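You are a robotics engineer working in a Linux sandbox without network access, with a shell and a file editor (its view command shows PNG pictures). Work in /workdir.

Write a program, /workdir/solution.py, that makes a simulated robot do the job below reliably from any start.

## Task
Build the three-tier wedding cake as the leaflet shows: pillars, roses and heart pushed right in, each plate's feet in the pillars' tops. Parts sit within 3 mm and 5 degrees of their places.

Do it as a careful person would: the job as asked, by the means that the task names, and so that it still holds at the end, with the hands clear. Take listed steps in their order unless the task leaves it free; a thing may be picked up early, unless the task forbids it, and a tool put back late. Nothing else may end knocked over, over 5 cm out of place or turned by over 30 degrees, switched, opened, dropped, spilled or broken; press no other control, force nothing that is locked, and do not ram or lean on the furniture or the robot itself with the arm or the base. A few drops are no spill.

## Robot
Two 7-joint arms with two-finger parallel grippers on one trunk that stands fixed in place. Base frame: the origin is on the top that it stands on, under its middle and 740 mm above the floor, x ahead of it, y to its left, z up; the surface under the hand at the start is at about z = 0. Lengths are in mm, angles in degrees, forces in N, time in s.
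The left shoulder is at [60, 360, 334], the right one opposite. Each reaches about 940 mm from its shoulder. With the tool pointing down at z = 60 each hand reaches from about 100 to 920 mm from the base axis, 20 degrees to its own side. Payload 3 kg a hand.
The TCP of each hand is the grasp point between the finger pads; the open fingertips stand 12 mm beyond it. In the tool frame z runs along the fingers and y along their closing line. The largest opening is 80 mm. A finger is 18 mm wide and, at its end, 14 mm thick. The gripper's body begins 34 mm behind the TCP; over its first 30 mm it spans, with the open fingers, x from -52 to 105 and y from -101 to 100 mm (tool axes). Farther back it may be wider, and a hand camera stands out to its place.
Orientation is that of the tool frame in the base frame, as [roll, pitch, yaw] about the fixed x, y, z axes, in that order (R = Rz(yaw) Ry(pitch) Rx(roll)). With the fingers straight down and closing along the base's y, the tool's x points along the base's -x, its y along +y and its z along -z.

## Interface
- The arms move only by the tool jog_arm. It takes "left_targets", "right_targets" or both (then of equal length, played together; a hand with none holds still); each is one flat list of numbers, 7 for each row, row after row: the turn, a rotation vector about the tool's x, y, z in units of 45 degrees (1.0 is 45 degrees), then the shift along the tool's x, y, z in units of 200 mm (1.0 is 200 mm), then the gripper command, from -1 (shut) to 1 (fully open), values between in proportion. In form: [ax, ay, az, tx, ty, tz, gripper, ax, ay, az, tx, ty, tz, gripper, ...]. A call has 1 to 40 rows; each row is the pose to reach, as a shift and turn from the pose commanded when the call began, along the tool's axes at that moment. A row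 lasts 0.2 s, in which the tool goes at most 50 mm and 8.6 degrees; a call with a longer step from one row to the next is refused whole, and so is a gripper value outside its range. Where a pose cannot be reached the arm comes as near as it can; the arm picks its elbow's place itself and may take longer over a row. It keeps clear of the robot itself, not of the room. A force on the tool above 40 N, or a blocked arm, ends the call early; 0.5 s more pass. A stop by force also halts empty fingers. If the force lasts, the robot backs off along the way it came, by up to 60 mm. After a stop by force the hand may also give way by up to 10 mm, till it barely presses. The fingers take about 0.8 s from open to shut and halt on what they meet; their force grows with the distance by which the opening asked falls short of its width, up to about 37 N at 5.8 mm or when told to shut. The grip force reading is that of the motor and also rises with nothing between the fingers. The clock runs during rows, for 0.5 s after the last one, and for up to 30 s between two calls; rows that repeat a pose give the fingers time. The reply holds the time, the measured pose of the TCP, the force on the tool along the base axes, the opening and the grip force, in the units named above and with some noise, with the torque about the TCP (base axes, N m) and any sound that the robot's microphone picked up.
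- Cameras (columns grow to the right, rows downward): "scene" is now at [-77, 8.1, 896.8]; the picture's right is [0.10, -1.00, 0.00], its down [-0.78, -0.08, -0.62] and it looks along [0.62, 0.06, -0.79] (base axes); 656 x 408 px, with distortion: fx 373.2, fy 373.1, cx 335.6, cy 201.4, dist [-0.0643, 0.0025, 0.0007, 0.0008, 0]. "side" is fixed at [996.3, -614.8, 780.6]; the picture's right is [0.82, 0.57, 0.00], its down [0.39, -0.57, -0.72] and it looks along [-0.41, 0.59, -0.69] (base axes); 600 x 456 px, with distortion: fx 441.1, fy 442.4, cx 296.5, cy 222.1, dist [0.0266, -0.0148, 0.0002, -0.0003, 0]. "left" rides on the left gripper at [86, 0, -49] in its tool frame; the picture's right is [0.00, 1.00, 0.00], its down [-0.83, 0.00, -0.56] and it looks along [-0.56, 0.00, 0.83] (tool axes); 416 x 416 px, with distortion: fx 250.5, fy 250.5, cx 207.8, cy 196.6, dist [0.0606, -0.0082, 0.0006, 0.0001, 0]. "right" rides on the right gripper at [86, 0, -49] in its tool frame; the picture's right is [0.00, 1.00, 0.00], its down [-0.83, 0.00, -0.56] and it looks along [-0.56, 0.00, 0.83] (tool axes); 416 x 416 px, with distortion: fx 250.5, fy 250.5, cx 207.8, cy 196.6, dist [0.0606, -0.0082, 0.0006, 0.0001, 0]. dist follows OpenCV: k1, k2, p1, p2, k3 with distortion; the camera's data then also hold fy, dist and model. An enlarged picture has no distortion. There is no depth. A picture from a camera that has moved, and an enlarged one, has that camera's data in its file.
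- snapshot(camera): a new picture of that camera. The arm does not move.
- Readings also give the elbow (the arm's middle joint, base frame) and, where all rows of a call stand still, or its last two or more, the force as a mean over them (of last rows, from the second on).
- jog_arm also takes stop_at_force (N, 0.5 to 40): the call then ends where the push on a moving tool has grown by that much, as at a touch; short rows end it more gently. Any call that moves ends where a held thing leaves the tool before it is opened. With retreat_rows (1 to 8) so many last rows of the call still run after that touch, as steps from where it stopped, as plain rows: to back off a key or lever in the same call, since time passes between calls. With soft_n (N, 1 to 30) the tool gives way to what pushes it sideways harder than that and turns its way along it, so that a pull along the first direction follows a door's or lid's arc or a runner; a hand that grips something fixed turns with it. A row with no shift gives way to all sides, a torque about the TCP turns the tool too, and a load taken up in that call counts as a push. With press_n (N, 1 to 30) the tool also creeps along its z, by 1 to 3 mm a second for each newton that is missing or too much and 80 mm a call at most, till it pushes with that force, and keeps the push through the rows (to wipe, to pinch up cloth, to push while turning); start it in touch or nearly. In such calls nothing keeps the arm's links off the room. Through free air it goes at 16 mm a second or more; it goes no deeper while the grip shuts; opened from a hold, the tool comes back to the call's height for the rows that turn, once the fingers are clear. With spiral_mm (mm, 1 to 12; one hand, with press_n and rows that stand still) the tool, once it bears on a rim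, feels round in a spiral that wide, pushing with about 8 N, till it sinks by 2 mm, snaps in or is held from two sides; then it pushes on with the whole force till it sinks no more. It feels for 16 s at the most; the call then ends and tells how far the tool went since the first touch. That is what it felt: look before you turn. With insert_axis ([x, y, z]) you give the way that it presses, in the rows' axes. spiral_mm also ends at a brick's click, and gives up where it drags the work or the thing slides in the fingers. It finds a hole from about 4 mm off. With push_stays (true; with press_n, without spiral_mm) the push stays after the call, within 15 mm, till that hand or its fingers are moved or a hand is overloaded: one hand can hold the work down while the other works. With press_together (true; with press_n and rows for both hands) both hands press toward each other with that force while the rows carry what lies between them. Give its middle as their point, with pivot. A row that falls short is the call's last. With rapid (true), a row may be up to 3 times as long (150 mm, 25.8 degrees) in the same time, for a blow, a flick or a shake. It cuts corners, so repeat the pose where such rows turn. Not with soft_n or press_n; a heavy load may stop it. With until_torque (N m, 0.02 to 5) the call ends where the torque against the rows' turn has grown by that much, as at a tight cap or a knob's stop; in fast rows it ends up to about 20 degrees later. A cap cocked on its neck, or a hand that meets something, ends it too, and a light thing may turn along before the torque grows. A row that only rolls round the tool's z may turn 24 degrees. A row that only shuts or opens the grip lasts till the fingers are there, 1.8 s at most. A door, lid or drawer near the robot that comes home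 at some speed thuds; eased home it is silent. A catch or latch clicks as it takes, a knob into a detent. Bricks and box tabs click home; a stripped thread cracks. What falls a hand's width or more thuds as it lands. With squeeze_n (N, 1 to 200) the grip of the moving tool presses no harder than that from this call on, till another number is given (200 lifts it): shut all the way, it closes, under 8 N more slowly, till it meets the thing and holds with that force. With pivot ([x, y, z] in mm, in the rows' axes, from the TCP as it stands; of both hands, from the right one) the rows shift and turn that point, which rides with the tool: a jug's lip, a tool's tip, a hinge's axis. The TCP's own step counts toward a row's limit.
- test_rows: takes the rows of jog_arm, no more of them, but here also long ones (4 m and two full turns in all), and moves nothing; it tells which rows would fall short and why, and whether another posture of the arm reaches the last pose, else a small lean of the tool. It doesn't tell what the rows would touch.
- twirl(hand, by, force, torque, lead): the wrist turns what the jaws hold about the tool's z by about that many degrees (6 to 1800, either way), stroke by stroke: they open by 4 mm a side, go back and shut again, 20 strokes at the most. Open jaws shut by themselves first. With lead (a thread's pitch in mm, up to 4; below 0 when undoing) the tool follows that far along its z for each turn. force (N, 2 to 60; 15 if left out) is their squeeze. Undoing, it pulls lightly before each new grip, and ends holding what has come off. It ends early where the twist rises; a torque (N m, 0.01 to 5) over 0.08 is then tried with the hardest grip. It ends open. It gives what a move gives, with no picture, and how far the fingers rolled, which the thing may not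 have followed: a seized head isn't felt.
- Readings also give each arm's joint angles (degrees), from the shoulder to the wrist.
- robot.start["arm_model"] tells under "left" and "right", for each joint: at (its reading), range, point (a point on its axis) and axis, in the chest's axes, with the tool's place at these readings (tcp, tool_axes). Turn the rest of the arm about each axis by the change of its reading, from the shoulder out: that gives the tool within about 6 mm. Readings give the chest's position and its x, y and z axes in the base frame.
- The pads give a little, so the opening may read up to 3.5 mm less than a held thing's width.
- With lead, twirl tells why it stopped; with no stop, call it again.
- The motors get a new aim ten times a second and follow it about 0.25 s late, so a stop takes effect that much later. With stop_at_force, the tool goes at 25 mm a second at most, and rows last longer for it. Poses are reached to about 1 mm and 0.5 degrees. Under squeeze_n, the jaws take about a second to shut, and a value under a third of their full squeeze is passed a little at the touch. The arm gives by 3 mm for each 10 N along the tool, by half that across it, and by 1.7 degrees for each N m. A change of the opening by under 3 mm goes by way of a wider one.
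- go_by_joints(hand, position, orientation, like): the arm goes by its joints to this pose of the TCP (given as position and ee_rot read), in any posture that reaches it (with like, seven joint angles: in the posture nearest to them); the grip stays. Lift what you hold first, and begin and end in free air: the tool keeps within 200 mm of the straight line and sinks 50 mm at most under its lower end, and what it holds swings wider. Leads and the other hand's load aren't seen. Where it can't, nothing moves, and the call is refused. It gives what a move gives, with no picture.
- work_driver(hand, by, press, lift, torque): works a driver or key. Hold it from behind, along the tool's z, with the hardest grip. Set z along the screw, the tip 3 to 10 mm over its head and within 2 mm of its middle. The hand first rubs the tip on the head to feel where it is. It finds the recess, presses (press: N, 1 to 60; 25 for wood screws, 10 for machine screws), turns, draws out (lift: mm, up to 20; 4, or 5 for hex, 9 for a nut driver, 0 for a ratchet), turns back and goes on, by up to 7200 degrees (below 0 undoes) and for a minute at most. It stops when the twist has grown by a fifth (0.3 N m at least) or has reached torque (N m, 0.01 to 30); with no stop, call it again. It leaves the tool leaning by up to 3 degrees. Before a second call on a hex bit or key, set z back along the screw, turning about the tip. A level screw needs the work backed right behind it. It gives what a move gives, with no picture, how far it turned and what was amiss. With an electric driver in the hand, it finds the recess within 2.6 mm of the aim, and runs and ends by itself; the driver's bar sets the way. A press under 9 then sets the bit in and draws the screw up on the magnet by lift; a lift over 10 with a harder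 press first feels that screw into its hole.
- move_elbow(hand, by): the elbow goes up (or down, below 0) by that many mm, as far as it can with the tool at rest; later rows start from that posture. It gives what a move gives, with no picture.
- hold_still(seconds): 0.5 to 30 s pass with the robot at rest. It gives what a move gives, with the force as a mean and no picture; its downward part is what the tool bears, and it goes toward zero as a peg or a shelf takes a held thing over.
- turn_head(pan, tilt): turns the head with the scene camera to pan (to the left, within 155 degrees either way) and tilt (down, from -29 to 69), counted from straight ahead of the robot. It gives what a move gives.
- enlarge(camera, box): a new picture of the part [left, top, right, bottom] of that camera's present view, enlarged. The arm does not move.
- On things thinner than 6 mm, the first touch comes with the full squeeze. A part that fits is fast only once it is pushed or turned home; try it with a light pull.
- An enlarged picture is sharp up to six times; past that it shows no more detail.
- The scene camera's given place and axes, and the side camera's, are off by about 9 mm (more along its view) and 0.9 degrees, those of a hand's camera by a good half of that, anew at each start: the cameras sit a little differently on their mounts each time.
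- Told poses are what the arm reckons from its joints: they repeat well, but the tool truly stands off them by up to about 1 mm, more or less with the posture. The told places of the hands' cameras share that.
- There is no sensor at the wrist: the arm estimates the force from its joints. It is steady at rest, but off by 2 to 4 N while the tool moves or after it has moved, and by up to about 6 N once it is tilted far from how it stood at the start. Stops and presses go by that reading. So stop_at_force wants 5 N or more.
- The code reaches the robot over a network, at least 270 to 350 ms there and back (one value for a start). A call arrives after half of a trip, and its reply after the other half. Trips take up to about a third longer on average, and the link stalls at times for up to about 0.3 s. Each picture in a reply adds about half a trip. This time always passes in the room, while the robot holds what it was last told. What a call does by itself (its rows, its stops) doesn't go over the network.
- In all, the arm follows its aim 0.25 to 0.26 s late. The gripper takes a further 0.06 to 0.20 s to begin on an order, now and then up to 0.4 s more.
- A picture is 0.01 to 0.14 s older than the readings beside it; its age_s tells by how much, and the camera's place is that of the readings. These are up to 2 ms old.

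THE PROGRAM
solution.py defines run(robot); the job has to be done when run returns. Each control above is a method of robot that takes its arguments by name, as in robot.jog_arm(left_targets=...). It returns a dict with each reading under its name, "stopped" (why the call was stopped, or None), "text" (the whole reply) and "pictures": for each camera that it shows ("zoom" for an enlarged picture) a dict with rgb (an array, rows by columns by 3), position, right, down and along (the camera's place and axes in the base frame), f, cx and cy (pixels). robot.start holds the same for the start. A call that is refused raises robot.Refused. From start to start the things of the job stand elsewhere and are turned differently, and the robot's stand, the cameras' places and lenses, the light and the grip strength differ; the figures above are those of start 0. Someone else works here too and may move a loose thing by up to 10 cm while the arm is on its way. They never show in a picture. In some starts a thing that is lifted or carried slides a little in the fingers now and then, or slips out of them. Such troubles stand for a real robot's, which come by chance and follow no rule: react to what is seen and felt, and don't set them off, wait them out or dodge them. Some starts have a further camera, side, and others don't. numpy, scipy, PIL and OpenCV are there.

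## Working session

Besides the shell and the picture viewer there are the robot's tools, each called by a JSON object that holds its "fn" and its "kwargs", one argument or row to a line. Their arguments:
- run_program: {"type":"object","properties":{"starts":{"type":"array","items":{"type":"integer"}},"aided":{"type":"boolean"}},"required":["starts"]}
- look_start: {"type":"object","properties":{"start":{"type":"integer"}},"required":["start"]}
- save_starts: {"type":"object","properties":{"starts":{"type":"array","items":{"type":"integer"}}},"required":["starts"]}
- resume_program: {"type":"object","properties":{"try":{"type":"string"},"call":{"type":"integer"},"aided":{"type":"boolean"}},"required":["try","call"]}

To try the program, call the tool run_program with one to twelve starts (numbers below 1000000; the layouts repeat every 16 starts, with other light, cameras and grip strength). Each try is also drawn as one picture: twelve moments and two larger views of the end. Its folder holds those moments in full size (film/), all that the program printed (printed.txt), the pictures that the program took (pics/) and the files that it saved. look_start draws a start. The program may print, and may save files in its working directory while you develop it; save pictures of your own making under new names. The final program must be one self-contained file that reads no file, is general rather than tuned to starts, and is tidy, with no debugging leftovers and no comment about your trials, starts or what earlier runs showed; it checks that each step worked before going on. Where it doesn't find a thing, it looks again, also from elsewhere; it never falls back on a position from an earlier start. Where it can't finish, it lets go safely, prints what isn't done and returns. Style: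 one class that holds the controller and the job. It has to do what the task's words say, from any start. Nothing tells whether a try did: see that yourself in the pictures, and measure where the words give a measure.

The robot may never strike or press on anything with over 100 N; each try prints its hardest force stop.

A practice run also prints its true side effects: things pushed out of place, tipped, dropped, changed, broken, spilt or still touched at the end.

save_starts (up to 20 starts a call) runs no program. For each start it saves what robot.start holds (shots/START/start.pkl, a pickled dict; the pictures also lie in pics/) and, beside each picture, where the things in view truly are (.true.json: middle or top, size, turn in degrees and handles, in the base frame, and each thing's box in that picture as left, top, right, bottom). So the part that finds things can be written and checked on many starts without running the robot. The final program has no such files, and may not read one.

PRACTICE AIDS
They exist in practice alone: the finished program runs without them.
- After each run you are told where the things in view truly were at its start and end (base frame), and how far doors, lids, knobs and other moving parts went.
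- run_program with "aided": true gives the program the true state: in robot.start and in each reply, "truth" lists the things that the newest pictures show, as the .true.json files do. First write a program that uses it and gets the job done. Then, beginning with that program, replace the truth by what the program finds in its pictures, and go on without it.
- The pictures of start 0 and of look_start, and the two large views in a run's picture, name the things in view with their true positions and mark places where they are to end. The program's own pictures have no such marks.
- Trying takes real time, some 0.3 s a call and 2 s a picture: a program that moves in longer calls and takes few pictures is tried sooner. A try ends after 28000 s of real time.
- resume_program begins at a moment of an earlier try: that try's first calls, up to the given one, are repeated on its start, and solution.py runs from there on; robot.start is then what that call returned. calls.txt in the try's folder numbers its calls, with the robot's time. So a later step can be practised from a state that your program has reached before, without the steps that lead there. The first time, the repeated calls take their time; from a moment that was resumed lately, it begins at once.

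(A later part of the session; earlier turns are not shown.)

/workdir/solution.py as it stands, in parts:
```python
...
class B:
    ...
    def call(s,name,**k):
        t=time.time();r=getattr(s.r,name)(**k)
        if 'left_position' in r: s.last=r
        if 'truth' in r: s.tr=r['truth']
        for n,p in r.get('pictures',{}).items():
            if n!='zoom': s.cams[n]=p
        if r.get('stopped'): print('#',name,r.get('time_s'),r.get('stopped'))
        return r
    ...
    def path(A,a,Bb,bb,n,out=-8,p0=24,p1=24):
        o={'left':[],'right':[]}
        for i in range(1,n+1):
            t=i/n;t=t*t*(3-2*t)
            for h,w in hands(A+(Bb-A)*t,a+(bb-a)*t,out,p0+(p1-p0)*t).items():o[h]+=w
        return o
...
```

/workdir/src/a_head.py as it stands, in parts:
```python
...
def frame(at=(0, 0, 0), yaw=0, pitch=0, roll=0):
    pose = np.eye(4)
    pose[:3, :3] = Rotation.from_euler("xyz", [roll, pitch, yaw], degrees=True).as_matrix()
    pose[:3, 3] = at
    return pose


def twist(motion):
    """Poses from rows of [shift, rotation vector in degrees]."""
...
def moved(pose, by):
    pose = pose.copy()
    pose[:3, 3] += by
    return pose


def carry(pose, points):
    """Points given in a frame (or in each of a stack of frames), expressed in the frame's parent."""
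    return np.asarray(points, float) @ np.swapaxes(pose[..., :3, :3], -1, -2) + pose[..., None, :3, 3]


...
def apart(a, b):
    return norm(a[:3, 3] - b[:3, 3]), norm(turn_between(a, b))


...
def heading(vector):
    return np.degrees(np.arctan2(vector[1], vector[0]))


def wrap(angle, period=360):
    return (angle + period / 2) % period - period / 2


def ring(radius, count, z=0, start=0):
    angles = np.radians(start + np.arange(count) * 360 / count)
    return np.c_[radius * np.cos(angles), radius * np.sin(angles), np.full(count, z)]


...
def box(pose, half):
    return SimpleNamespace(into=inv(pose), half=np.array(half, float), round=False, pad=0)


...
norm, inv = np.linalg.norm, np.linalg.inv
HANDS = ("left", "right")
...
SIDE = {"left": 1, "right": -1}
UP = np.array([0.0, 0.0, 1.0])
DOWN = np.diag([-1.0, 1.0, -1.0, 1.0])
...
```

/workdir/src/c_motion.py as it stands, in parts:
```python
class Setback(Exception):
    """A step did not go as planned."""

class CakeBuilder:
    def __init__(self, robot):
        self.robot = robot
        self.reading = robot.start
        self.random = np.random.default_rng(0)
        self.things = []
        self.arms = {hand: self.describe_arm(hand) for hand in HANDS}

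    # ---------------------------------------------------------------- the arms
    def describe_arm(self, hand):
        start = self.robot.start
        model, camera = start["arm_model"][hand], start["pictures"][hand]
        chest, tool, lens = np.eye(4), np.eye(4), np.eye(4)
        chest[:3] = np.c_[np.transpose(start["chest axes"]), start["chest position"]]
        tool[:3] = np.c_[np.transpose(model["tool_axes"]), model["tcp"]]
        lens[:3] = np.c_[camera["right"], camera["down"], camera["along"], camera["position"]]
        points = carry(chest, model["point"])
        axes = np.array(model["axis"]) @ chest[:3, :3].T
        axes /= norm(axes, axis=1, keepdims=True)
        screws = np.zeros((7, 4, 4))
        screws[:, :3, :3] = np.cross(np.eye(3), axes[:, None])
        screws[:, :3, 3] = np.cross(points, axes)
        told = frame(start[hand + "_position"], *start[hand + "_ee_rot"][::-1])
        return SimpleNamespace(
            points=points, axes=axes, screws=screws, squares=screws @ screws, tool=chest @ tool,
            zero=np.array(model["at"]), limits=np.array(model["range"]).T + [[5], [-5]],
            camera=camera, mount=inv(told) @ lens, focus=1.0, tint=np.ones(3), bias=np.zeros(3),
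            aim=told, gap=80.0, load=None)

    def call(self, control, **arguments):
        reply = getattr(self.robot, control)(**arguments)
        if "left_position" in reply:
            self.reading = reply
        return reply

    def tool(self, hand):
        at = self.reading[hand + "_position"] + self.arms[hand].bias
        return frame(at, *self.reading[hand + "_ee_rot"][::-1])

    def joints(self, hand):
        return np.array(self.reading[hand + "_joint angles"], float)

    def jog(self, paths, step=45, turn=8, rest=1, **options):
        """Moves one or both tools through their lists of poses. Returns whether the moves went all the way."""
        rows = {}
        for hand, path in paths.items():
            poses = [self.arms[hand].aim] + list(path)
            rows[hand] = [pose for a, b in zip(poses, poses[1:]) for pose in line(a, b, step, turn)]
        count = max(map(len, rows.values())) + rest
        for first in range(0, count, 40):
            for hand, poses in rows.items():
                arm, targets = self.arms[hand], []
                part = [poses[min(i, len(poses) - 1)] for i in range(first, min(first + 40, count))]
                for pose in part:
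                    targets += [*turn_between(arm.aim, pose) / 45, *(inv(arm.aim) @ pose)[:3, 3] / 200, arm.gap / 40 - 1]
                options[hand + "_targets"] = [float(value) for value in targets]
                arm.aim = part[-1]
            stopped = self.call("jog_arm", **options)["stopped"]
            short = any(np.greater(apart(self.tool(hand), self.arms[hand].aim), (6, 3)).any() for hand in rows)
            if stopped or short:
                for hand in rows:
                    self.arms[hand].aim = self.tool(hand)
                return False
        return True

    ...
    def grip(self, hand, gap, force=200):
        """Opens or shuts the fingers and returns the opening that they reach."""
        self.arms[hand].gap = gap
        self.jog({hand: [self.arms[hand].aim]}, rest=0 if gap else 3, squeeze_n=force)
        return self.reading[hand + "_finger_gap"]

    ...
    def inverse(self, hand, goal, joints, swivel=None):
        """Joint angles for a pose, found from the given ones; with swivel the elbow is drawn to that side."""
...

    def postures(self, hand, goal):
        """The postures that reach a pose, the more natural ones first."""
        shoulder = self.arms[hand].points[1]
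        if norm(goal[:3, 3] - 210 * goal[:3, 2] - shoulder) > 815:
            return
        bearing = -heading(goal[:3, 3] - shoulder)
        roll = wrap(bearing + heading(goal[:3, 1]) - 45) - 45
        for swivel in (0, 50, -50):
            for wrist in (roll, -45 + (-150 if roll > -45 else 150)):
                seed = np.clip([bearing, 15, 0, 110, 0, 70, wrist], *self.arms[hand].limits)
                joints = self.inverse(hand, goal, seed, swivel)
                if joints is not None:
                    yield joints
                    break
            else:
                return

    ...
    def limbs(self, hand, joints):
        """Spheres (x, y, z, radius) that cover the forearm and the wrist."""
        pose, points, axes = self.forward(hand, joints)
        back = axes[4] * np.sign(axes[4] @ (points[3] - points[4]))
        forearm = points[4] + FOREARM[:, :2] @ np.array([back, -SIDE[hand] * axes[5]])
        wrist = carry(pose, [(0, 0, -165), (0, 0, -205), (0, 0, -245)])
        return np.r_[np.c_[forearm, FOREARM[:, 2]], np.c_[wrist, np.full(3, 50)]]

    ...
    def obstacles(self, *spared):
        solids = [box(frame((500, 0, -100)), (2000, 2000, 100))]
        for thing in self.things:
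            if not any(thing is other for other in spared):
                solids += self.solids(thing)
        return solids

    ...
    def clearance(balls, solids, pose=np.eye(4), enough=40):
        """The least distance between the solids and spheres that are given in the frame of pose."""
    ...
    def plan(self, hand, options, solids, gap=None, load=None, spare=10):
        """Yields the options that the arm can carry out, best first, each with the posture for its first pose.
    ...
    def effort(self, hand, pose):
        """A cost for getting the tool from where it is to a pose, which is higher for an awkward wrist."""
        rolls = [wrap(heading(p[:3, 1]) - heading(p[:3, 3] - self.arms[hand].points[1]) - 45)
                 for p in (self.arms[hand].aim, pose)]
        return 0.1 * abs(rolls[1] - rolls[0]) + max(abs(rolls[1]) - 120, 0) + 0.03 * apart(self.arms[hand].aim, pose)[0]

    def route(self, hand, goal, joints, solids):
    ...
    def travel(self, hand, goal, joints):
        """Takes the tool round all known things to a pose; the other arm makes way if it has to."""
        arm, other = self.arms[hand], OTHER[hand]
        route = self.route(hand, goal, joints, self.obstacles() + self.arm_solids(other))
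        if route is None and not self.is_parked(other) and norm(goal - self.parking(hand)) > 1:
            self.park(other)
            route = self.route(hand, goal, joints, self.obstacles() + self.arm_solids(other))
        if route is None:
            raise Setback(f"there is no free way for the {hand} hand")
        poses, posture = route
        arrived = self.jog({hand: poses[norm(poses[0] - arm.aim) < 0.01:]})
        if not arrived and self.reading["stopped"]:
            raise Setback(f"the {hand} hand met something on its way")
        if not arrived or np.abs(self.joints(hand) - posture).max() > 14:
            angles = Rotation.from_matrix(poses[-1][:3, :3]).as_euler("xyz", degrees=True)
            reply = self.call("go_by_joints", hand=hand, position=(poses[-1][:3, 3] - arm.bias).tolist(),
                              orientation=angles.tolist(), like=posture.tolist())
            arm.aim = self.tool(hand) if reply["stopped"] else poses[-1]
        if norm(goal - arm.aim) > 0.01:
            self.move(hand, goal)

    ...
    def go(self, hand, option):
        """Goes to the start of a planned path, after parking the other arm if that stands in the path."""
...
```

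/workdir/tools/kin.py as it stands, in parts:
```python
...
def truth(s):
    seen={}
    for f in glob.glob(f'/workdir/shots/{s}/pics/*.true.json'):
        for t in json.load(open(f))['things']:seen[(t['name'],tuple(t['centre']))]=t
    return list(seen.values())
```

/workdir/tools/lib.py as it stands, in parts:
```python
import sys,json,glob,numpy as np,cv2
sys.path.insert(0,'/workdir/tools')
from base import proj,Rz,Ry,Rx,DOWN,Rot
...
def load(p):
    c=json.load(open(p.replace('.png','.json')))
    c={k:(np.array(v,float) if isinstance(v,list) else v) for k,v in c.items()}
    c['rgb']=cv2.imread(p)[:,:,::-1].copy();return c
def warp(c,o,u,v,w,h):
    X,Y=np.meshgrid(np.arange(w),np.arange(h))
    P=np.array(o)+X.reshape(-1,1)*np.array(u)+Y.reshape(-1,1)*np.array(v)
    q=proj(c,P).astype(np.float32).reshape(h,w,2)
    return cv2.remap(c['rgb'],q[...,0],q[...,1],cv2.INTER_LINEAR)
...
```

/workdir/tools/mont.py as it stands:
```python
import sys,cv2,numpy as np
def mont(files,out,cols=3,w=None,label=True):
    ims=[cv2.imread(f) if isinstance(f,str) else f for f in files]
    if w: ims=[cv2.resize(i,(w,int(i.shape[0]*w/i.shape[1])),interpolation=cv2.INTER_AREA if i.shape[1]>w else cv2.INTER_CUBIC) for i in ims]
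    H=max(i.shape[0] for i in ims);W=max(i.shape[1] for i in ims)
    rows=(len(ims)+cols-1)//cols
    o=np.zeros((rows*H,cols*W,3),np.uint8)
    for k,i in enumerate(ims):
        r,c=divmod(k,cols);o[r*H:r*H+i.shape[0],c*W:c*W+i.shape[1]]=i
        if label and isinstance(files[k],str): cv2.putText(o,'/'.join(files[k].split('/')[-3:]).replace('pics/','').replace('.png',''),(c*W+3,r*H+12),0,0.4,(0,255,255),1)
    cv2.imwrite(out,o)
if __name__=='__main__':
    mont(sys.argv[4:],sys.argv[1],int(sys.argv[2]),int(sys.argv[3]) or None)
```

```bash
cd /workdir; python3 - <<'E'
s=open('src/c_motion.py').read()
s=s.replace("""        bearing = -heading(goal[:3, 3] - shoulder)
        roll = wrap(bearing + heading(goal[:3, 1]) - 45) - 45
""","""        bearing, roll = -SIDE[hand] * heading(goal[:3, 3] - shoulder), self.roll(hand, goal)
""")
s=s.replace("""    def postures(self, hand, goal):""","""    def roll(self, hand, pose):
        \"\"\"Roughly the angle of the last joint at a pose.\"\"\"
        bearing = heading(pose[:3, 3] - self.arms[hand].points[1])
        return wrap(SIDE[hand] * (heading(pose[:3, 1]) - 90 - bearing) + 45) - 45

    def postures(self, hand, goal):""")
s=s.replace("""        rolls = [wrap(heading(p[:3, 1]) - heading(p[:3, 3] - self.arms[hand].points[1]) - 45)
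                 for p in (self.arms[hand].aim, pose)]
        return 0.1 * abs(rolls[1] - rolls[0]) + max(abs(rolls[1]) - 120, 0) + 0.03 * apart(self.arms[hand].aim, pose)[0]
""","""        roll = self.roll(hand, pose)
        return (0.1 * abs(roll - self.joints(hand)[6]) + max(abs(roll + 45) - 125, 0)
                + 0.03 * norm(pose[:3, 3] - self.arms[hand].aim[:3, 3]))
""")
s=s.replace("camera=camera, mount=inv(told) @ lens, focus=1.0,","camera=camera, mount=inv(told) @ lens, skew=np.eye(4), focus=1.0,")
open('src/c_motion.py','w').write(s)
E
cat > src/d_look.py <<'E'

    # ---------------------------------------------------------------- pictures

    def photo(self, hand, point=None, size=0):
        """A picture from a hand's camera: all that it sees, or a field size mm wide round a point."""
        arm = self.arms[hand]
        width = arm.camera["rgb"].shape[0]
        corner, side = np.zeros(2), width
        if point is not None:
            x, y, depth = carry(inv(self.tool(hand) @ arm.mount @ arm.skew), [point])[0]
            side = np.clip(size * arm.camera["f"] / depth, width / 6, width)
            middle = np.array([x, y]) * arm.camera["f"] / depth + [arm.camera["cx"], arm.camera["cy"]]
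            corner = np.clip(middle - side / 2, 0, width - side)
        picture = self.call("enlarge", camera=hand, box=[int(v) for v in (*corner, *corner + side)])["pictures"]["zoom"]
        told = np.eye(4)
        told[:3] = np.c_[picture["right"], picture["down"], picture["along"], picture["position"]]
        view = SimpleNamespace(hand=hand, told=told, rgb=picture["rgb"].astype(np.float32), told_f=picture["f"],
                               middle=np.array([picture["cx"], picture["cy"]]), maps={})
        return self.rectify(view)

    def rectify(self, view):
        """Gives a picture its camera's pose and focal length as far as they are calibrated."""
        arm = self.arms[view.hand]
        view.pose, view.f = moved(view.told @ arm.skew, arm.bias), view.told_f * arm.focus
        return view

    @staticmethod
    def project(view, points):
        local = carry(inv(view.pose), points)
        return local[..., :2] / np.maximum(local[..., 2:], 1) * view.f + view.middle

    @staticmethod
    def unproject(view, pixels, z):
        """Where the rays through these pixels meet the level z."""
        rays = np.c_[(pixels - view.middle) / view.f, np.ones(len(pixels))] @ view.pose[:3, :3].T
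        return view.pose[:3, 3] + rays * ((z - view.pose[2, 3]) / np.minimum(rays[:, 2:], -1e-3))

    @staticmethod
    def sample(image, pixels, outside=0):
        flat = pixels.reshape(-1, pixels.shape[-2], 2).astype(np.float32)
        values = cv2.remap(image, flat, None, cv2.INTER_LINEAR, borderValue=(outside,) * 4)
        return values.reshape(pixels.shape[:-1] + image.shape[2:])

    def viewpoints(self, hand, point, slants, ranges, solids, yaws=range(0, 360, 30), near=25):
        """Options for looking at a point, slanted from the vertical by so much, with nothing in the line of sight."""
        arm, options = self.arms[hand], []
        for (i, slant), (j, reach), yaw in product(enumerate(slants), enumerate(ranges), yaws):
            lens = frame(point, yaw - 90, 0, slant - 180) @ frame((0, 0, -reach))
            sight = np.linspace(point, lens[:3, 3], int(reach / 10))[int(near / 10):-3]
            if self.clearance(np.c_[sight, np.linspace(0, 4, len(sight))], solids, enough=1) > 0:
                pose = lens @ inv(arm.mount @ arm.skew)
                options.append(SimpleNamespace(path=[pose], yaw=yaw, cost=12 * (i + j) + self.effort(hand, pose)))
        return options

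    def look(self, hand, point, size, slants=(34, 20, 48), ranges=(230, 290), at=None, **more):
        """Brings a hand's camera to bear on a point (of the thing at) and takes a picture."""
        options = self.viewpoints(hand, point, slants, ranges, self.obstacles(at), **more)
        option = next(self.plan(hand, options, self.obstacles(), spare=25), None)
        if option is None:
            raise Setback(f"the {hand} camera cannot look at {np.round(point)}")
        self.go(hand, option)
        return self.photo(hand, point, size)

    # ---------------------------------------------------------------- holes and the cameras' calibration

    def holes(self, view, z):
        """The round dark holes in bright level surfaces at the height z: rows of x, y, z and radius."""
        grey = cv2.GaussianBlur(view.rgb.mean(2), (0, 0), 0.7)
        scale = view.f / norm(self.unproject(view, np.array([grey.shape]) / 2, z)[0] - view.pose[:3, 3])
        ground = cv2.morphologyEx(grey, cv2.MORPH_CLOSE, np.ones((int(12 * scale) * 2 + 3,) * 2, np.uint8))
        shade = grey / (ground + 1)
        count, labels, stats, _ = cv2.connectedComponentsWithStats((shade < 0.75).astype(np.uint8))
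        spokes, found = ring(1, 32), []
        for label in np.nonzero((stats[:, 4] > 6) & (stats[:, 4] < 500 * scale ** 2))[0]:
            rows, columns = np.nonzero(labels == label)
            points = self.unproject(view, np.c_[columns, rows], z)
            centre = points.mean(0)
            spread = np.sqrt(np.maximum(np.linalg.eigvalsh(np.cov(points[:, :2].T)), 0)) * 2
            radius = spread.mean()
            if shade[rows, columns].min() > 0.5 or spread[0] < 0.7 * spread[1] or not 2.5 < radius < 11:
                continue
            for _ in range(2):
                steps = np.linspace(radius - 2 - 1 / scale, radius + 2 + 2 / scale, 80)
                values = self.sample(grey, self.project(view, centre + spokes[:, None] * steps[:, None]))
                outer = values[:, -8:].mean(1, keepdims=True)
                radii = steps[-1 - np.argmax(values[:, ::-1] < 0.8 * outer, 1)]
                terms = np.c_[spokes[:, :2], np.ones(len(spokes))]
                *shift, radius = circle = np.linalg.lstsq(terms, radii, rcond=None)[0]
                centre[:2] += shift
            if np.std(radii - terms @ circle) < 0.3 + 0.3 / scale and outer.min() > 0.7 * outer.max():
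                found.append([*centre, radius])
        return np.array(found).reshape(-1, 4)

    @staticmethod
    def triangle(holes, radius, tolerance=0.08):
        """The frame of three big holes that lie evenly round a circle, with x to the one nearest the robot."""
        best, pose = tolerance, None
        for three in combinations(holes[holes[:, 3] > 6, :3], 3):
            centre = np.mean(three, 0)
            arms = (three - centre)[:, :2] @ [1, 1j]
            error = np.abs(np.abs(arms) / radius - 1).max()
            if error < best:
                best, pose = error, frame(centre, 180 + wrap(np.angle((arms ** 3).sum(), deg=True) / 3 - 180, 120))
        return pose

    def calibrate(self, hand, tier):
        """Finds how the camera really sits on the hand from several views of the bottom tier's six holes."""
        arm, sightings = self.arms[hand], []
        pattern = np.r_[ring(BOTTOM.holes, 3), ring(ROSE_CIRCLE, 3, start=60)]
        bearing = heading(tier.pose[:3, 3] - arm.points[1])
        for turn, slant, reach in (-140, 22, 300), (-80, 42, 230), (-10, 45, 300), (25, 15, 220), (85, 30, 260):
            yaws = bearing + SIDE[hand] * turn + np.array([-12, 0, 12])
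            try:
                view = self.look(hand, tier.pose[:3, 3], 215, (slant, 34), (reach, 320), tier, yaws=yaws)
            except Setback:
                continue
            holes = self.holes(view, BOTTOM.top)
            pose = self.triangle(holes, BOTTOM.holes)
            if pose is not None:
                tier.pose = pose
                gaps = norm(carry(pose, pattern)[:, None] - holes[:, :3], axis=2)
                seen = gaps.min(1) < 5
                sightings.append((view, pattern[seen], self.project(view, holes[gaps.argmin(1)[seen], :3])))
        if len(sightings) < 4:
            raise Setback("the bottom tier's holes were not seen often enough")

        def misfit(x):
            arm.skew, arm.focus, errors = twist(x[:6]), 1 + x[6] / 100, [x[:7] / [60, 60, 60, 6, 6, 6, 6]]
            for view, points, pixels in sightings:
                seen = self.project(self.rectify(view), carry(frame(x[7:10], x[10]), points))
                errors.append((seen - pixels).ravel() * 250 / view.f)
            return np.concatenate(errors)

        arm.bias = np.zeros(3)
        start = np.r_[np.zeros(7), tier.pose[:3, 3], 180 + wrap(heading(tier.pose[:3, 0]) - 180, 120)]
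        result = least_squares(misfit, start, loss="soft_l1", f_scale=0.3)
        error = np.sqrt(np.mean(misfit(result.x) ** 2))
        self.note("calibrated", hand, result.x, error, len(sightings), [len(s[1]) for s in sightings])
        if error > 0.6:
            arm.skew, arm.focus = np.eye(4), 1.0
            raise Setback(f"the {hand} camera's views of the bottom tier do not agree")
        cream = np.concatenate([self.sample(view.rgb, self.project(view, carry(tier.pose, ring(25, 24))))
                                for view, _, _ in sightings])
        arm.tint = 1 / np.median(cream, 0)
        return frame(result.x[7:10], result.x[10])
E
cat > src/b_kinds.py <<'E'
BOTTOM = SimpleNamespace(name="bottom tier", top=88, holes=48)
ROSE_CIRCLE = 79
E
cat > /tmp/e2.py <<'E'

    def note(self,*a):
        print('%.0f'%self.reading['time_s'],*[np.round(x,2) if isinstance(x,(np.ndarray,float)) else x for x in a])
    def solids(self,thing): return thing.solids
    def experiment(self):
        import pickle,time
        np.set_printoptions(suppress=True,linewidth=200)
        views=[];photo=self.photo;tag=['']
        def logged(*a,**k):
            v=photo(*a,**k);v.tag=tag[0];v.tool=self.tool(v.hand);views.append(v);return v
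        self.photo=logged
        self.things=[SimpleNamespace(solids=[box(frame((500,0,55)),(500,700,55)),box(frame((200,-150,140)),(200,450,140))])]
        t=time.time()
        try:
            tag[0]='survey'
            for hand,P in (('left',(620,300,0)),('right',(620,-200,0))):
                v=self.look(hand,np.array(P),2000,(0,12),(470,),self.things[0]);self.note(hand,self.joints(hand),time.time()-t)
            v2=self.photo('right',(720,-230,40),400)
            tag[0]='leaf';self.look('right',np.array((370,-200,80)),2000,(25,10),(430,),self.things[0],yaws=(120,150,180,210,240))
            B=[t for t in self.robot.start['truth'] if 'bottom' in t['name']]
            tier=SimpleNamespace(pose=frame((615,B[0]['centre'][1] if B else 50,88),180))
            tag[0]='cal';pose={}
            for hand in ('right','left'):
                pose[hand]=self.calibrate(hand,tier);self.note(time.time()-t)
            for hand in HANDS:
                self.arms[hand].bias=np.r_[(pose['left'][:2,3]+pose['right'][:2,3])/2,88]-pose[hand][:3,3];self.arms[hand].aim=moved(self.arms[hand].aim,self.arms[hand].bias)
            tag[0]='close';T=self.robot.start['truth']
            P=[t for t in T if 'pillar' in t['name'] and 'block' not in t['name']];P.sort(key=lambda t:-t['tilt']-(t['foot_top_z'][0]<1))
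            pick=[[t for t in P if c in t['name']][:1] for c in('white','gold')]+[[t for t in T if c in t['name']][:1] for c in('rose','heart','top cake','middle')]
            for t in sum(pick,[]):
                hand='left' if t['centre'][1]>50 else 'right';tag[0]=t['name']
                self.look(hand,np.array(t['centre'])+[0,0,10],210 if 'cake' in t['name'] else 150,(34,48) if t['tilt']<30 else (20,34),at=self.things[0])
        finally:
            for v in views: self.rectify(v);v.rgb=v.rgb.astype(np.uint8)
            pickle.dump(dict(views=views,arms=self.arms,truth=self.robot.start['truth']),open('log.pkl','wb'))

def run(robot):
    CakeBuilder(robot).experiment()
E
cat src/a_head.py src/b_kinds.py src/c_motion.py src/d_look.py /tmp/e2.py > solution.py
cat > tools/fake.py <<'E'
"""kinematic stand-in for the robot, to shake out bugs before a real try"""
import pickle,sys,numpy as np,runpy
from scipy.spatial.transform import Rotation as Rot
sys.path.insert(0,'/workdir/tools')
from kin import truth
class Fake:
    class Refused(Exception):pass
    def __init__(s,n,M):
        s.M=M;s.start=pickle.load(open(f'/workdir/shots/{n}/start.pkl','rb'));s.start['truth']=truth(n);s.r=dict(s.start);s.k=M['CakeBuilder'](s);s.cmd={h:s.k.tool(h) for h in('left','right')};s.n=0
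    def put(s,h,P,q=None):
        q=s.k.inverse(h,P,np.array(s.r[h+'_joint angles'] if q is None else q,float))
        if q is None:print('   fake: row falls short',h,P[:3,3].round());return
        s.cmd[h]=P;s.r[h+'_joint angles']=q.tolist();s.r[h+'_position']=P[:3,3].tolist();s.r[h+'_ee_rot']=Rot.from_matrix(P[:3,:3]).as_euler('xyz',degrees=True).tolist()
    def jog_arm(s,**k):
        s.r=dict(s.r);s.n+=1
        for h in('left','right'):
            if h+'_targets' in k:
                R=np.array(k[h+'_targets']).reshape(-1,7);assert len(R)<=40;P0=s.cmd[h];last=P0
                for r in R:
                    P=P0@s.M['twist'](np.r_[r[3:6]*200,r[:3]*45]);d,a=s.M['apart'](last,P);assert d<50 and a<8.6,(d,a);last=P;s.put(h,P)
                s.r[h+'_finger_gap']=(r[6]+1)*40
        s.r['time_s']+=0.9+0.2*len(R);return s.r
    def go_by_joints(s,hand,position,orientation,like):
        s.r=dict(s.r);print('   fake: go_by_joints',hand,np.round(s.r[hand+'_joint angles']),np.round(like));s.put(hand,s.M['frame'](position,*orientation[::-1]),like);s.r['time_s']+=3;return s.r
    def enlarge(s,camera,box):
        C=s.cmd[camera]@s.k.arms[camera].mount;c=s.start['pictures'][camera];z=416/(box[2]-box[0])
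        return dict(pictures=dict(zoom=dict(rgb=np.full((416,416,3),100,np.uint8),position=C[:3,3],right=C[:3,0],down=C[:3,1],along=C[:3,2],f=c['f']*z,cx=(c['cx']-box[0])*z,cy=(c['cy']-box[1])*z)))
if __name__=='__main__':
    M=runpy.run_path('/workdir/solution.py');M['run'](Fake(int(sys.argv[1]),M))
E
cd /tmp && python3 /workdir/tools/fake.py 0 2>&1 | tail -20
```

```text
Traceback (most recent call last):
  File "/workdir/tools/fake.py", line 29, in <module>
    M=runpy.run_path('/workdir/solution.py');M['run'](Fake(int(sys.argv[1]),M))
                                             ~~~~~~~~^^^^^^^^^^^^^^^^^^^^^^^^^^
  File "/workdir/solution.py", line 605, in run
    CakeBuilder(robot).experiment()
    ~~~~~~~~~~~~~~~~~~~~~~~~~~~~~^^
  File "/workdir/solution.py", line 584, in experiment
    v=self.look(hand,np.array(P),2000,(0,12),(470,),self.things[0]);self.note(hand,self.joints(hand),time.time()-t)
  File "/workdir/solution.py", line 483, in look
    self.go(hand, option)
    ~~~~~~~^^^^^^^^^^^^^^
  File "/workdir/solution.py", line 422, in go
    self.travel(hand, option.path[0], option.joints)
    ~~~~~~~~~~~^^^^^^^^^^^^^^^^^^^^^^^^^^^^^^^^^^^^^
  File "/workdir/solution.py", line 393, in travel
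    arrived = self.jog({hand: poses[norm(poses[0] - arm.aim) < 0.01:]})
                              ~~~~~^^^^^^^^^^^^^^^^^^^^^^^^^^^^^^^^^^
TypeError: slice indices must be integers or None or have an __index__ method
```

```bash
cd /workdir; python3 - <<'E'
s=open('src/c_motion.py').read()
s=s.replace("arrived = self.jog({hand: poses[norm(poses[0] - arm.aim) < 0.01:]})","arrived = self.jog({hand: poses if norm(poses[0] - arm.aim) > 0.01 else poses[1:]})")
open('src/c_motion.py','w').write(s)
E
sed -i "s/pose\[hand\]=self.calibrate(hand,tier);/pose[hand]=self.calibrate(hand,tier) if not hasattr(self.robot,'cmd') else tier.pose;/" /tmp/e2.py
cat src/a_head.py src/b_kinds.py src/c_motion.py src/d_look.py /tmp/e2.py > solution.py; cd /tmp; time python3 /workdir/tools/fake.py 0 2>&1 | tail -20;  python3 /workdir/tools/fake.py 10 2>&1 | tail -20
```

```text
3 left [  2.77  30.3   -7.64  67.57  19.21 113.11  27.8 ] 0.04
5 right [ 10.36  46.83   3.66  39.06   6.29 127.46  15.96] 0.08
7 0.11
7 0.11
   fake: go_by_joints right [ 20.  48.   7.  72. -52.  92. -50.] [ 29.  48.  -7.  73. -43.  88. -54.]
   fake: go_by_joints left [-17.  44.  -9.  84.  63.  97.  45.] [-29.  44.   8.  85.  54.  91.  48.]
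   fake: go_by_joints left [ -1.  37.  22.  59. -21. 120. -15.] [ 12.  35.  -0.  59. -11. 118. -20.]
7 left [ 12.12  35.03  -0.11  59.33 -11.42 118.02 -20.44] 0.05
10 right [  8.85  46.8    7.12  39.38   4.29 127.14  16.87] 0.1
12 0.13
12 0.13
   fake: go_by_joints left [-28.  72.  -4.  41.  61. 107.  56.] [-34.  71.  12.  43.  47. 103.  58.]
real	0m1.045s
user	0m1.112s
sys	0m0.111s
```

```bash
cd /workdir; python3 - <<'E'
s=open('src/c_motion.py').read()
s=s.replace("""        if not arrived or np.abs(self.joints(hand) - posture).max() > 14:
""","""        if not arrived or norm(self.limbs(hand, self.joints(hand)) - self.limbs(hand, posture), axis=1).max() > 60:
""")
open('src/c_motion.py','w').write(s)
E
cat src/a_head.py src/b_kinds.py src/c_motion.py src/d_look.py /tmp/e2.py > solution.py
```

```text
(no output)
```

{"fn": "run_program", "kwargs": {
  "starts": [0,14,8],
  "aided": true
}}

```text
start 0: the program crashed; ended at 21 s after 14 calls; force stops 0; side effects: none; picture: runs/011_start0/film.png
truly, at the start (base frame, mm): middle cake tier middle [502.0, 390.0, 62.0], turned 110.0 degrees; top cake tier middle [517.0, -131.0, 57.0], turned 102.0 degrees; heart topper middle [696.0, 487.0, 60.0], turned 92.0 degrees; tall white pillar middle [733.0, -332.0, 13.0], turned -105.0 degrees; short gold pillar middle [807.0, -311.0, 37.0], turned -36.0 degrees; sugar rose middle [701.0, 295.0, 47.0], turned 92.0 degrees; tall white pillar middle [722.0, -202.0, 56.0], turned 82.0 degrees; short gold pillar middle [782.0, -211.0, 53.0], turned 82.0 degrees; sugar rose middle [699.0, 359.0, 47.0], turned 92.0 degrees; tall white pillar middle [731.0, -140.0, 56.0], turned 82.0 degrees; short gold pillar middle [790.0, -148.0, 53.0],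 turned 82.0 degrees; sugar rose middle [697.0, 423.0, 47.0], turned 92.0 degrees; narrow wooden riser middle [517.0, -131.0, 18.0], turned 102.0 degrees; wedding cake leaflet middle [293.0, -147.0, 133.0], turned 86.0 degrees; bottom cake tier middle [615.0, 100.0, 44.0], turned 90.0 degrees; pillar block middle [752.0, -207.0, 22.0], turned 82.0 degrees
truly, at the end (base frame, mm): middle cake tier middle [502.0, 390.0, 62.0], turned 110.0 degrees; top cake tier middle [517.0, -131.0, 57.0], turned 102.0 degrees; heart topper middle [696.0, 487.0, 60.0], turned 92.0 degrees; tall white pillar middle [733.0, -332.0, 13.0], turned -105.0 degrees; short gold pillar middle [807.0, -311.0, 37.0], turned -36.0 degrees; sugar rose middle [701.0, 295.0, 47.0], turned 92.0 degrees; tall white pillar middle [722.0, -202.0, 56.0], turned 82.0 degrees; short gold pillar middle [782.0, -211.0, 53.0], turned 82.0 degrees; sugar rose middle [699.0, 359.0, 47.0], turned 92.0 degrees; tall white pillar middle [731.0, -140.0, 56.0], turned 82.0 degrees; short gold pillar middle [790.0, -148.0, 53.0], turned 82.0 degrees; sugar rose middle [697.0, 423.0, 47.0], turned 92.0 degrees; pillar block middle [752.0, -207.0, 22.0], turned 82.0 degrees; flower block middle [698.0, 391.0, 22.0], turned 92.0 degrees; narrow wooden riser middle [517.0, -131.0, 18.0], turned 102.0 degrees; wide wooden riser middle [502.0, 390.0, 18.0], turned 110.0 degrees
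2 left [  2.1  30.3  -6.7  67.5  19.1 113.1  28.1] 4.44
5 right [ 10.3  47.    4.1  38.8   5.8 127.4  16.2] 9.31
8 14.76
8 14.76
Traceback (most recent call last):
  File "solution.py", line 605, in run
    CakeBuilder(robot).experiment()
    ~~~~~~~~~~~~~~~~~~~~~~~~~~~~~^^
  File "solution.py", line 599, in experiment
    self.look(hand,np.array(t['centre'])+[0,0,10],210 if 'cake' in t['name'] else 150,(34,48) if t['tilt']<30 else (20,34),at=self.things[0])
    ~~~~~~~~~^^^^^^^^^^^^^^^^^^^^^^^^^^^^^^^^^^^^^^^^^^^^^^^^^^^^^^^^^^^^^^^^^^^^^^^^^^^^^^^^^^^^^^^^^^^^^^^^^^^^^^^^^^^^^^^^^^^^^^^^^^^^^^^^
  File "solution.py", line 483, in look
    self.go(hand, option)
    ~~~~~~~^^^^^^^^^^^^^^
  File "solution.py", line 422, in go
    self.travel(hand, option.path[0], option.joints)
    ~~~~~~~~~~~^^^^^^^^^^^^^^^^^^^^^^^^^^^^^^^^^^^^^
  File "solution.py", line 395, in travel
    raise Setback(f"the {hand} hand met something on its way")
<run_path>.Setback: the left hand met something on its way

start 14: the program crashed; ended at 26 s after 14 calls; force stops 0; side effects: none; picture: runs/011_start14/film.png
truly, at the start (base frame, mm): middle cake tier middle [551.0, 288.0, 62.0], turned 108.0 degrees; top cake tier middle [559.0, -233.0, 57.0], turned 93.0 degrees; heart topper middle [709.0, 430.0, 60.0], turned 99.0 degrees; tall white pillar middle [741.0, -316.0, 56.0], turned 123.0 degrees; short gold pillar middle [747.0, -372.0, 13.0], turned -25.0 degrees; sugar rose middle [739.0, 240.0, 47.0], turned 99.0 degrees; tall white pillar middle [705.0, -220.0, 56.0], turned 110.0 degrees; short gold pillar middle [761.0, -199.0, 53.0], turned 110.0 degrees; sugar rose middle [729.0, 304.0, 47.0], turned 99.0 degrees; tall white pillar middle [580.0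, -130.0, 13.0], turned -138.0 degrees; short gold pillar middle [677.0, -78.0, 18.0], turned -164.0 degrees; sugar rose middle [719.0, 367.0, 47.0], turned 99.0 degrees; wedding cake leaflet middle [331.0, -134.0, 133.0], turned 104.0 degrees; narrow wooden riser middle [559.0, -233.0, 18.0], turned 93.0 degrees; pillar block middle [733.0, -209.0, 22.0], turned 110.0 degrees
truly, at the end (base frame, mm): middle cake tier middle [551.0, 288.0, 62.0], turned 108.0 degrees; top cake tier middle [559.0, -233.0, 57.0], turned 93.0 degrees; heart topper middle [709.0, 430.0, 60.0], turned 99.0 degrees; tall white pillar middle [741.0, -316.0, 56.0], turned 123.0 degrees; short gold pillar middle [747.0, -372.0, 13.0], turned -25.0 degrees; sugar rose middle [739.0, 240.0, 47.0], turned 99.0 degrees; tall white pillar middle [705.0, -220.0, 56.0], turned 110.0 degrees; short gold pillar middle [761.0, -199.0, 53.0], turned 110.0 degrees; sugar rose middle [729.0, 304.0, 47.0], turned 99.0 degrees; tall white pillar middle [580.0, -130.0, 13.0], turned -138.0 degrees; short gold pillar middle [677.0, -78.0, 18.0], turned -164.0 degrees; sugar rose middle [719.0, 367.0, 47.0], turned 99.0 degrees; flower block middle [724.0, 335.0, 22.0], turned 99.0 degrees; wide wooden riser middle [551.0, 288.0, 18.0], turned 108.0 degrees; pillar block middle [733.0, -209.0, 22.0], turned 110.0 degrees; narrow wooden riser middle [559.0, -233.0, 18.0], turned 93.0 degrees
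4 left [ -0.5  24.1  23.9  79.8 -30.2 105.6 -37.1] 6.22
7 right [  8.1  46.3   8.8  40.5   3.6 126.4  17.3] 11.62
10 16.94
10 16.94
Traceback (most recent call last):
  File "solution.py", line 605, in run
    CakeBuilder(robot).experiment()
    ~~~~~~~~~~~~~~~~~~~~~~~~~~~~~^^
  File "solution.py", line 599, in experiment
    self.look(hand,np.array(t['centre'])+[0,0,10],210 if 'cake' in t['name'] else 150,(34,48) if t['tilt']<30 else (20,34),at=self.things[0])
    ~~~~~~~~~^^^^^^^^^^^^^^^^^^^^^^^^^^^^^^^^^^^^^^^^^^^^^^^^^^^^^^^^^^^^^^^^^^^^^^^^^^^^^^^^^^^^^^^^^^^^^^^^^^^^^^^^^^^^^^^^^^^^^^^^^^^^^^^^
  File "solution.py", line 483, in look
    self.go(hand, option)
    ~~~~~~~^^^^^^^^^^^^^^
  File "solution.py", line 422, in go
    self.travel(hand, option.path[0], option.joints)
    ~~~~~~~~~~~^^^^^^^^^^^^^^^^^^^^^^^^^^^^^^^^^^^^^
  File "solution.py", line 395, in travel
    raise Setback(f"the {hand} hand met something on its way")
<run_path>.Setback: the left hand met something on its way

start 8: the program ran to its end; ended at 56 s after 24 calls; force stops 0; side effects: none; picture: runs/011_start8/film.png
truly, at the start (base frame, mm): middle cake tier middle [496.0, 347.0, 62.0], turned 116.0 degrees; top cake tier middle [513.0, -114.0, 57.0], turned 81.0 degrees; heart topper middle [731.0, 495.0, 60.0], turned 87.0 degrees; tall white pillar middle [671.0, -212.0, 56.0], turned 76.0 degrees; short gold pillar middle [736.0, -294.0, 37.0], turned 123.0 degrees; sugar rose middle [722.0, 303.0, 47.0], turned 87.0 degrees; tall white pillar middle [686.0, -151.0, 56.0], turned 76.0 degrees; short gold pillar middle [744.0, -166.0, 53.0], turned 76.0 degrees; sugar rose middle [725.0, 367.0, 47.0], turned 87.0 degrees; tall white pillar middle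 [702.0, -90.0, 56.0], turned 76.0 degrees; short gold pillar middle [734.0, 23.0, 13.0], turned 161.0 degrees; sugar rose middle [728.0, 431.0, 47.0], turned 87.0 degrees; narrow wooden riser middle [513.0, -114.0, 18.0], turned 81.0 degrees; pillar block middle [715.0, -158.0, 22.0], turned 76.0 degrees; wedding cake leaflet middle [288.0, -122.0, 133.0], turned 89.0 degrees; bottom cake tier middle [615.0, 100.0, 44.0], turned 90.0 degrees
truly, at the end (base frame, mm): middle cake tier middle [496.0, 347.0, 62.0], turned 116.0 degrees; top cake tier middle [513.0, -114.0, 57.0], turned 81.0 degrees; heart topper middle [731.0, 495.0, 60.0], turned 87.0 degrees; tall white pillar middle [671.0, -212.0, 56.0], turned 76.0 degrees; short gold pillar middle [736.0, -294.0, 37.0], turned 123.0 degrees; sugar rose middle [722.0, 303.0, 47.0], turned 87.0 degrees; tall white pillar middle [686.0, -151.0, 56.0], turned 76.0 degrees; short gold pillar middle [744.0, -166.0, 53.0], turned 76.0 degrees; sugar rose middle [725.0, 367.0, 47.0], turned 87.0 degrees; tall white pillar middle [702.0, -90.0, 56.0], turned 76.0 degrees; short gold pillar middle [734.0, 23.0, 13.0], turned 161.0 degrees; sugar rose middle [728.0, 431.0, 47.0], turned 87.0 degrees; wide wooden riser middle [496.0, 347.0, 18.0], turned 116.0 degrees; bottom cake tier middle [615.0, 100.0, 44.0], turned 90.0 degrees; pillar block middle [715.0, -158.0, 22.0], turned 76.0 degrees; narrow wooden riser middle [513.0, -114.0, 18.0], turned 81.0 degrees
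2 left [  3.5  39.6   2.2  51.3   2.  123.3   6.3] 4.22
5 right [  9.5  47.    5.8  39.    4.7 127.3  16.3] 8.38
8 14.62
8 14.62
```

```bash
cd /workdir; ls runs
```

```text
002_start0
003_start6
004_start6
005_start6
006_start6
007_start6
008_start6
009_start6
010_start6
011_start0
011_start14
011_start8
```

```bash
cd /workdir; for d in runs/011_*; do ls -l --time-style=full-iso $d/pics/000_left.png $d/printed.txt $d/film.png | awk '{print $7,$9}'; done; tail -3 runs/011_start0/calls.txt; python3 tools/mont.py /tmp/m.png 3 520 $(ls runs/011_start0/film/*.png | tail -3) $(ls runs/011_start14/film/*.png | tail -3); ls runs/011_start0/film
```

```text
00:00:00.000000000 runs/011_start0/film.png
00:00:00.000000000 runs/011_start0/pics/000_left.png
16:37:00.283819221 runs/011_start0/printed.txt
00:00:00.000000000 runs/011_start14/film.png
00:00:00.000000000 runs/011_start14/pics/000_left.png
16:37:05.613864713 runs/011_start14/printed.txt
00:00:00.000000000 runs/011_start8/film.png
00:00:00.000000000 runs/011_start8/pics/000_left.png
16:36:41.887228773 runs/011_start8/printed.txt
12 19.2 s jog_arm
13 19.5 s enlarge
14 21.3 s jog_arm
00_0s.png
01_0s.png
02_5s.png
03_5s.png
04_5s.png
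05_13s.png
06_13s.png
07_19s.png
08_19s.png
09_19s.png
10_21s.png
11_21s.png
```

View /tmp/m.png

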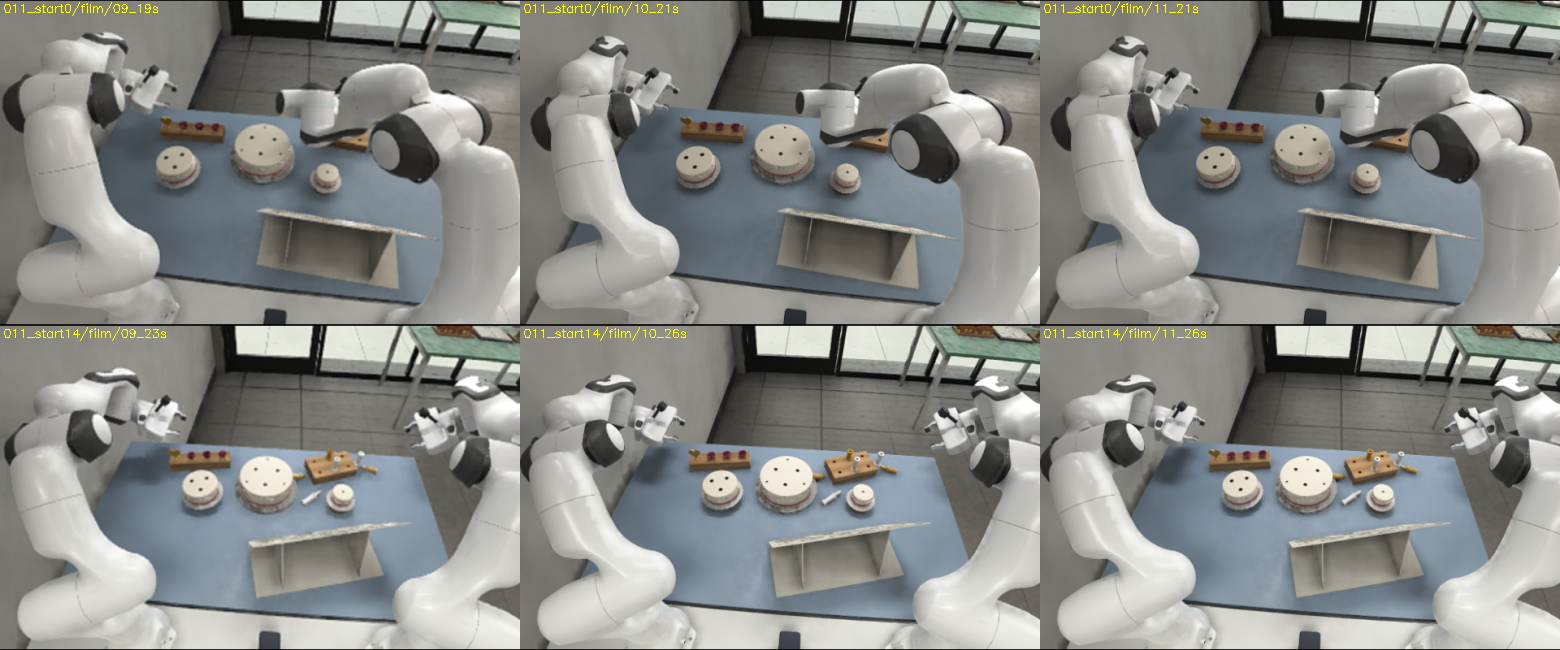

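```bash
cd /workdir; python3 - <<'E'
import sys;sys.path.insert(0,'tools')
from lib import *
ims=[]
for s in(0,3,5,9,10,14):
    c=load(f'shots/{s}/pics/000_scene.png')
    w=warp(c,[3200,1600,-740],[0,-6,0],[-6,0,0],400,330)
    w=w[:,:,::-1].copy()
    for y in range(400,1400,200):
        x=int((1600-y)/6);w[::6,x]=(0,255,255);cv2.putText(w,str(y),(x-12,10),0,0.35,(0,255,255))
    ims.append(w)
    st=pickle.load(open(f'shots/{s}/start.pkl','rb'));print(s,st['left_position'],st['left_ee_rot'],st['left_elbow'],st['chest position'])
mont(ims,'/tmp/m.png',3)
import runpy
M=runpy.run_path('solution.py')
for s in(0,14):
    L=pickle.load(open(f'runs/011_start{s}/log.pkl','rb'));print(L['arms']['left'].aim.round(2))
E
tail -5 runs/011_start0/printed.txt
```

```text
0 [509.9, 132.9, 377.0] [-180.0, 0.0, -180.0] [84.9, 342.0, 658.9] [0.1, -0.1, 333.9]
3 [598.0, 153.3, 372.3] [180.0, 0.0, -180.0] [155.1, 325.0, 645.2] [0.0, 0.1, 334.1]
5 [647.7, 156.8, 281.2] [180.0, 0.0, 180.0] [216.9, 313.9, 617.1] [0.0, -0.0, 333.9]
9 [505.2, 268.0, 298.8] [180.0, 0.0, -180.0] [64.0, 351.9, 659.9] [-0.2, -0.1, 334.0]
10 [395.2, 612.8, 416.0] [179.9, -0.1, -180.0] [11.1, 325.9, 655.1] [-0.0, -0.1, 333.9]
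14 [394.0, 614.3, 376.2] [179.9, -0.1, 180.0] [15.0, 328.9, 656.1] [-0.1, -0.1, 334.0]
[[-1.000e-02 -1.000e+00 -5.000e-02  7.092e+02]
 [-3.700e-01  5.000e-02 -9.300e-01  5.285e+02]
 [ 9.300e-01  1.000e-02 -3.700e-01  1.764e+02]
 [ 0.000e+00  0.000e+00  0.000e+00  1.000e+00]]
[[-1.000e-02 -1.000e+00  0.000e+00  7.285e+02]
 [-3.600e-01  0.000e+00 -9.300e-01  4.782e+02]
 [ 9.300e-01 -1.000e-02 -3.600e-01  1.791e+02]
 [ 0.000e+00  0.000e+00  0.000e+00  1.000e+00]]
    self.travel(hand, option.path[0], option.joints)
    ~~~~~~~~~~~^^^^^^^^^^^^^^^^^^^^^^^^^^^^^^^^^^^^^
  File "solution.py", line 395, in travel
    raise Setback(f"the {hand} hand met something on its way")
<run_path>.Setback: the left hand met something on its way
```

View /tmp/m.png

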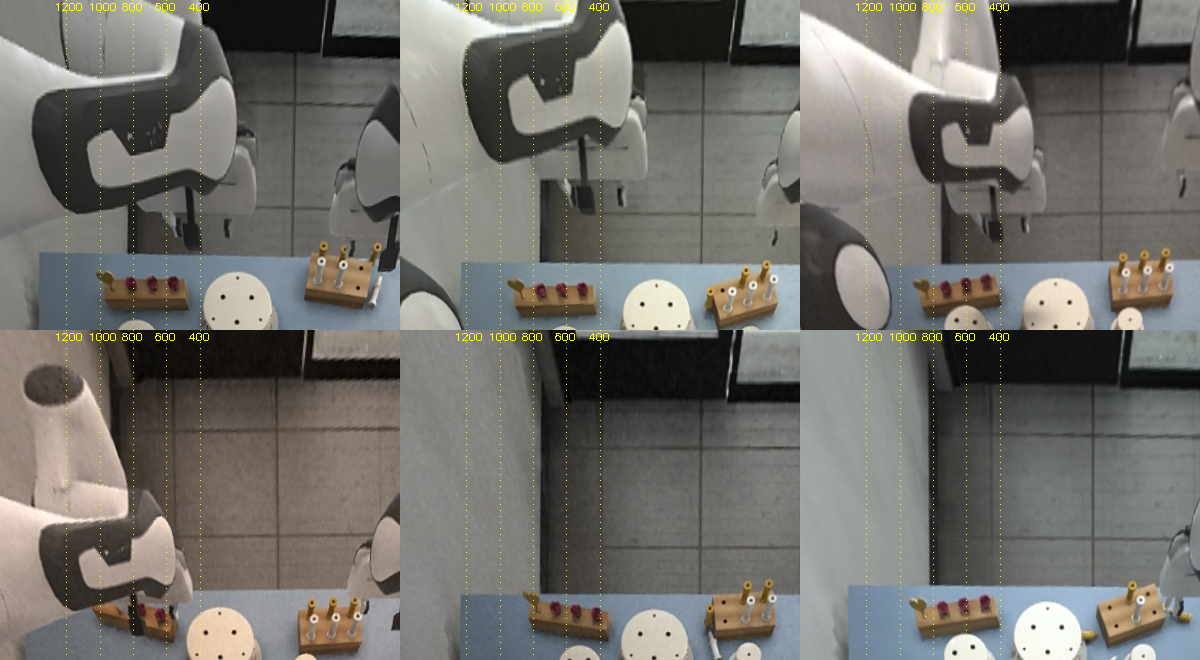

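```bash
cd /workdir
python3 - <<'E'
s=open('src/d_look.py').read()
s=s.replace("frame(point, yaw - 90, 0, slant - 180)","frame(point, yaw + 90, 0, 180 - slant)")
open('src/d_look.py','w').write(s)
s=open('src/c_motion.py').read()
s=s.replace("""        solids = [box(frame((500, 0, -100)), (2000, 2000, 100))]
""","""        solids = [box(frame((500, 0, -100)), (2000, 2000, 100)), box(frame((500, WALL + 500, 0)), (2000, 500, 2000))]
""")
s=s.replace("""            self.reading = reply
""","""            self.reading = reply
            if reply["stopped"]: self.note(control, reply["stopped"][:150])
""")
open('src/c_motion.py','w').write(s)
s=open('src/a_head.py').read()
s=s.replace("UP = np.array","WALL = 690  # the arms stay on this side of the room's wall (y)\nUP = np.array")
open('src/a_head.py','w').write(s)
E
sed -i "s/if not hasattr(self.robot,'cmd') else/if type(self.robot).__name__!='Fake' else/" /tmp/e2.py
cat src/a_head.py src/b_kinds.py src/c_motion.py src/d_look.py /tmp/e2.py > solution.py; cd /tmp; for s in 0 10; do python3 /workdir/tools/fake.py $s 2>&1 | tail; done
```

```text
3 left [  2.77  30.3   -7.64  67.57  19.21 113.11  27.8 ] 0.04
5 right [ 10.36  46.83   3.66  39.06   6.29 127.46  15.96] 0.08
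11 0.14
11 0.14
4 left [ -0.94  36.71  21.57  58.59 -21.02 120.04 -14.63] 0.05
7 right [  8.85  46.8    7.12  39.38   4.29 127.14  16.87] 0.09
11 0.14
11 0.14
```

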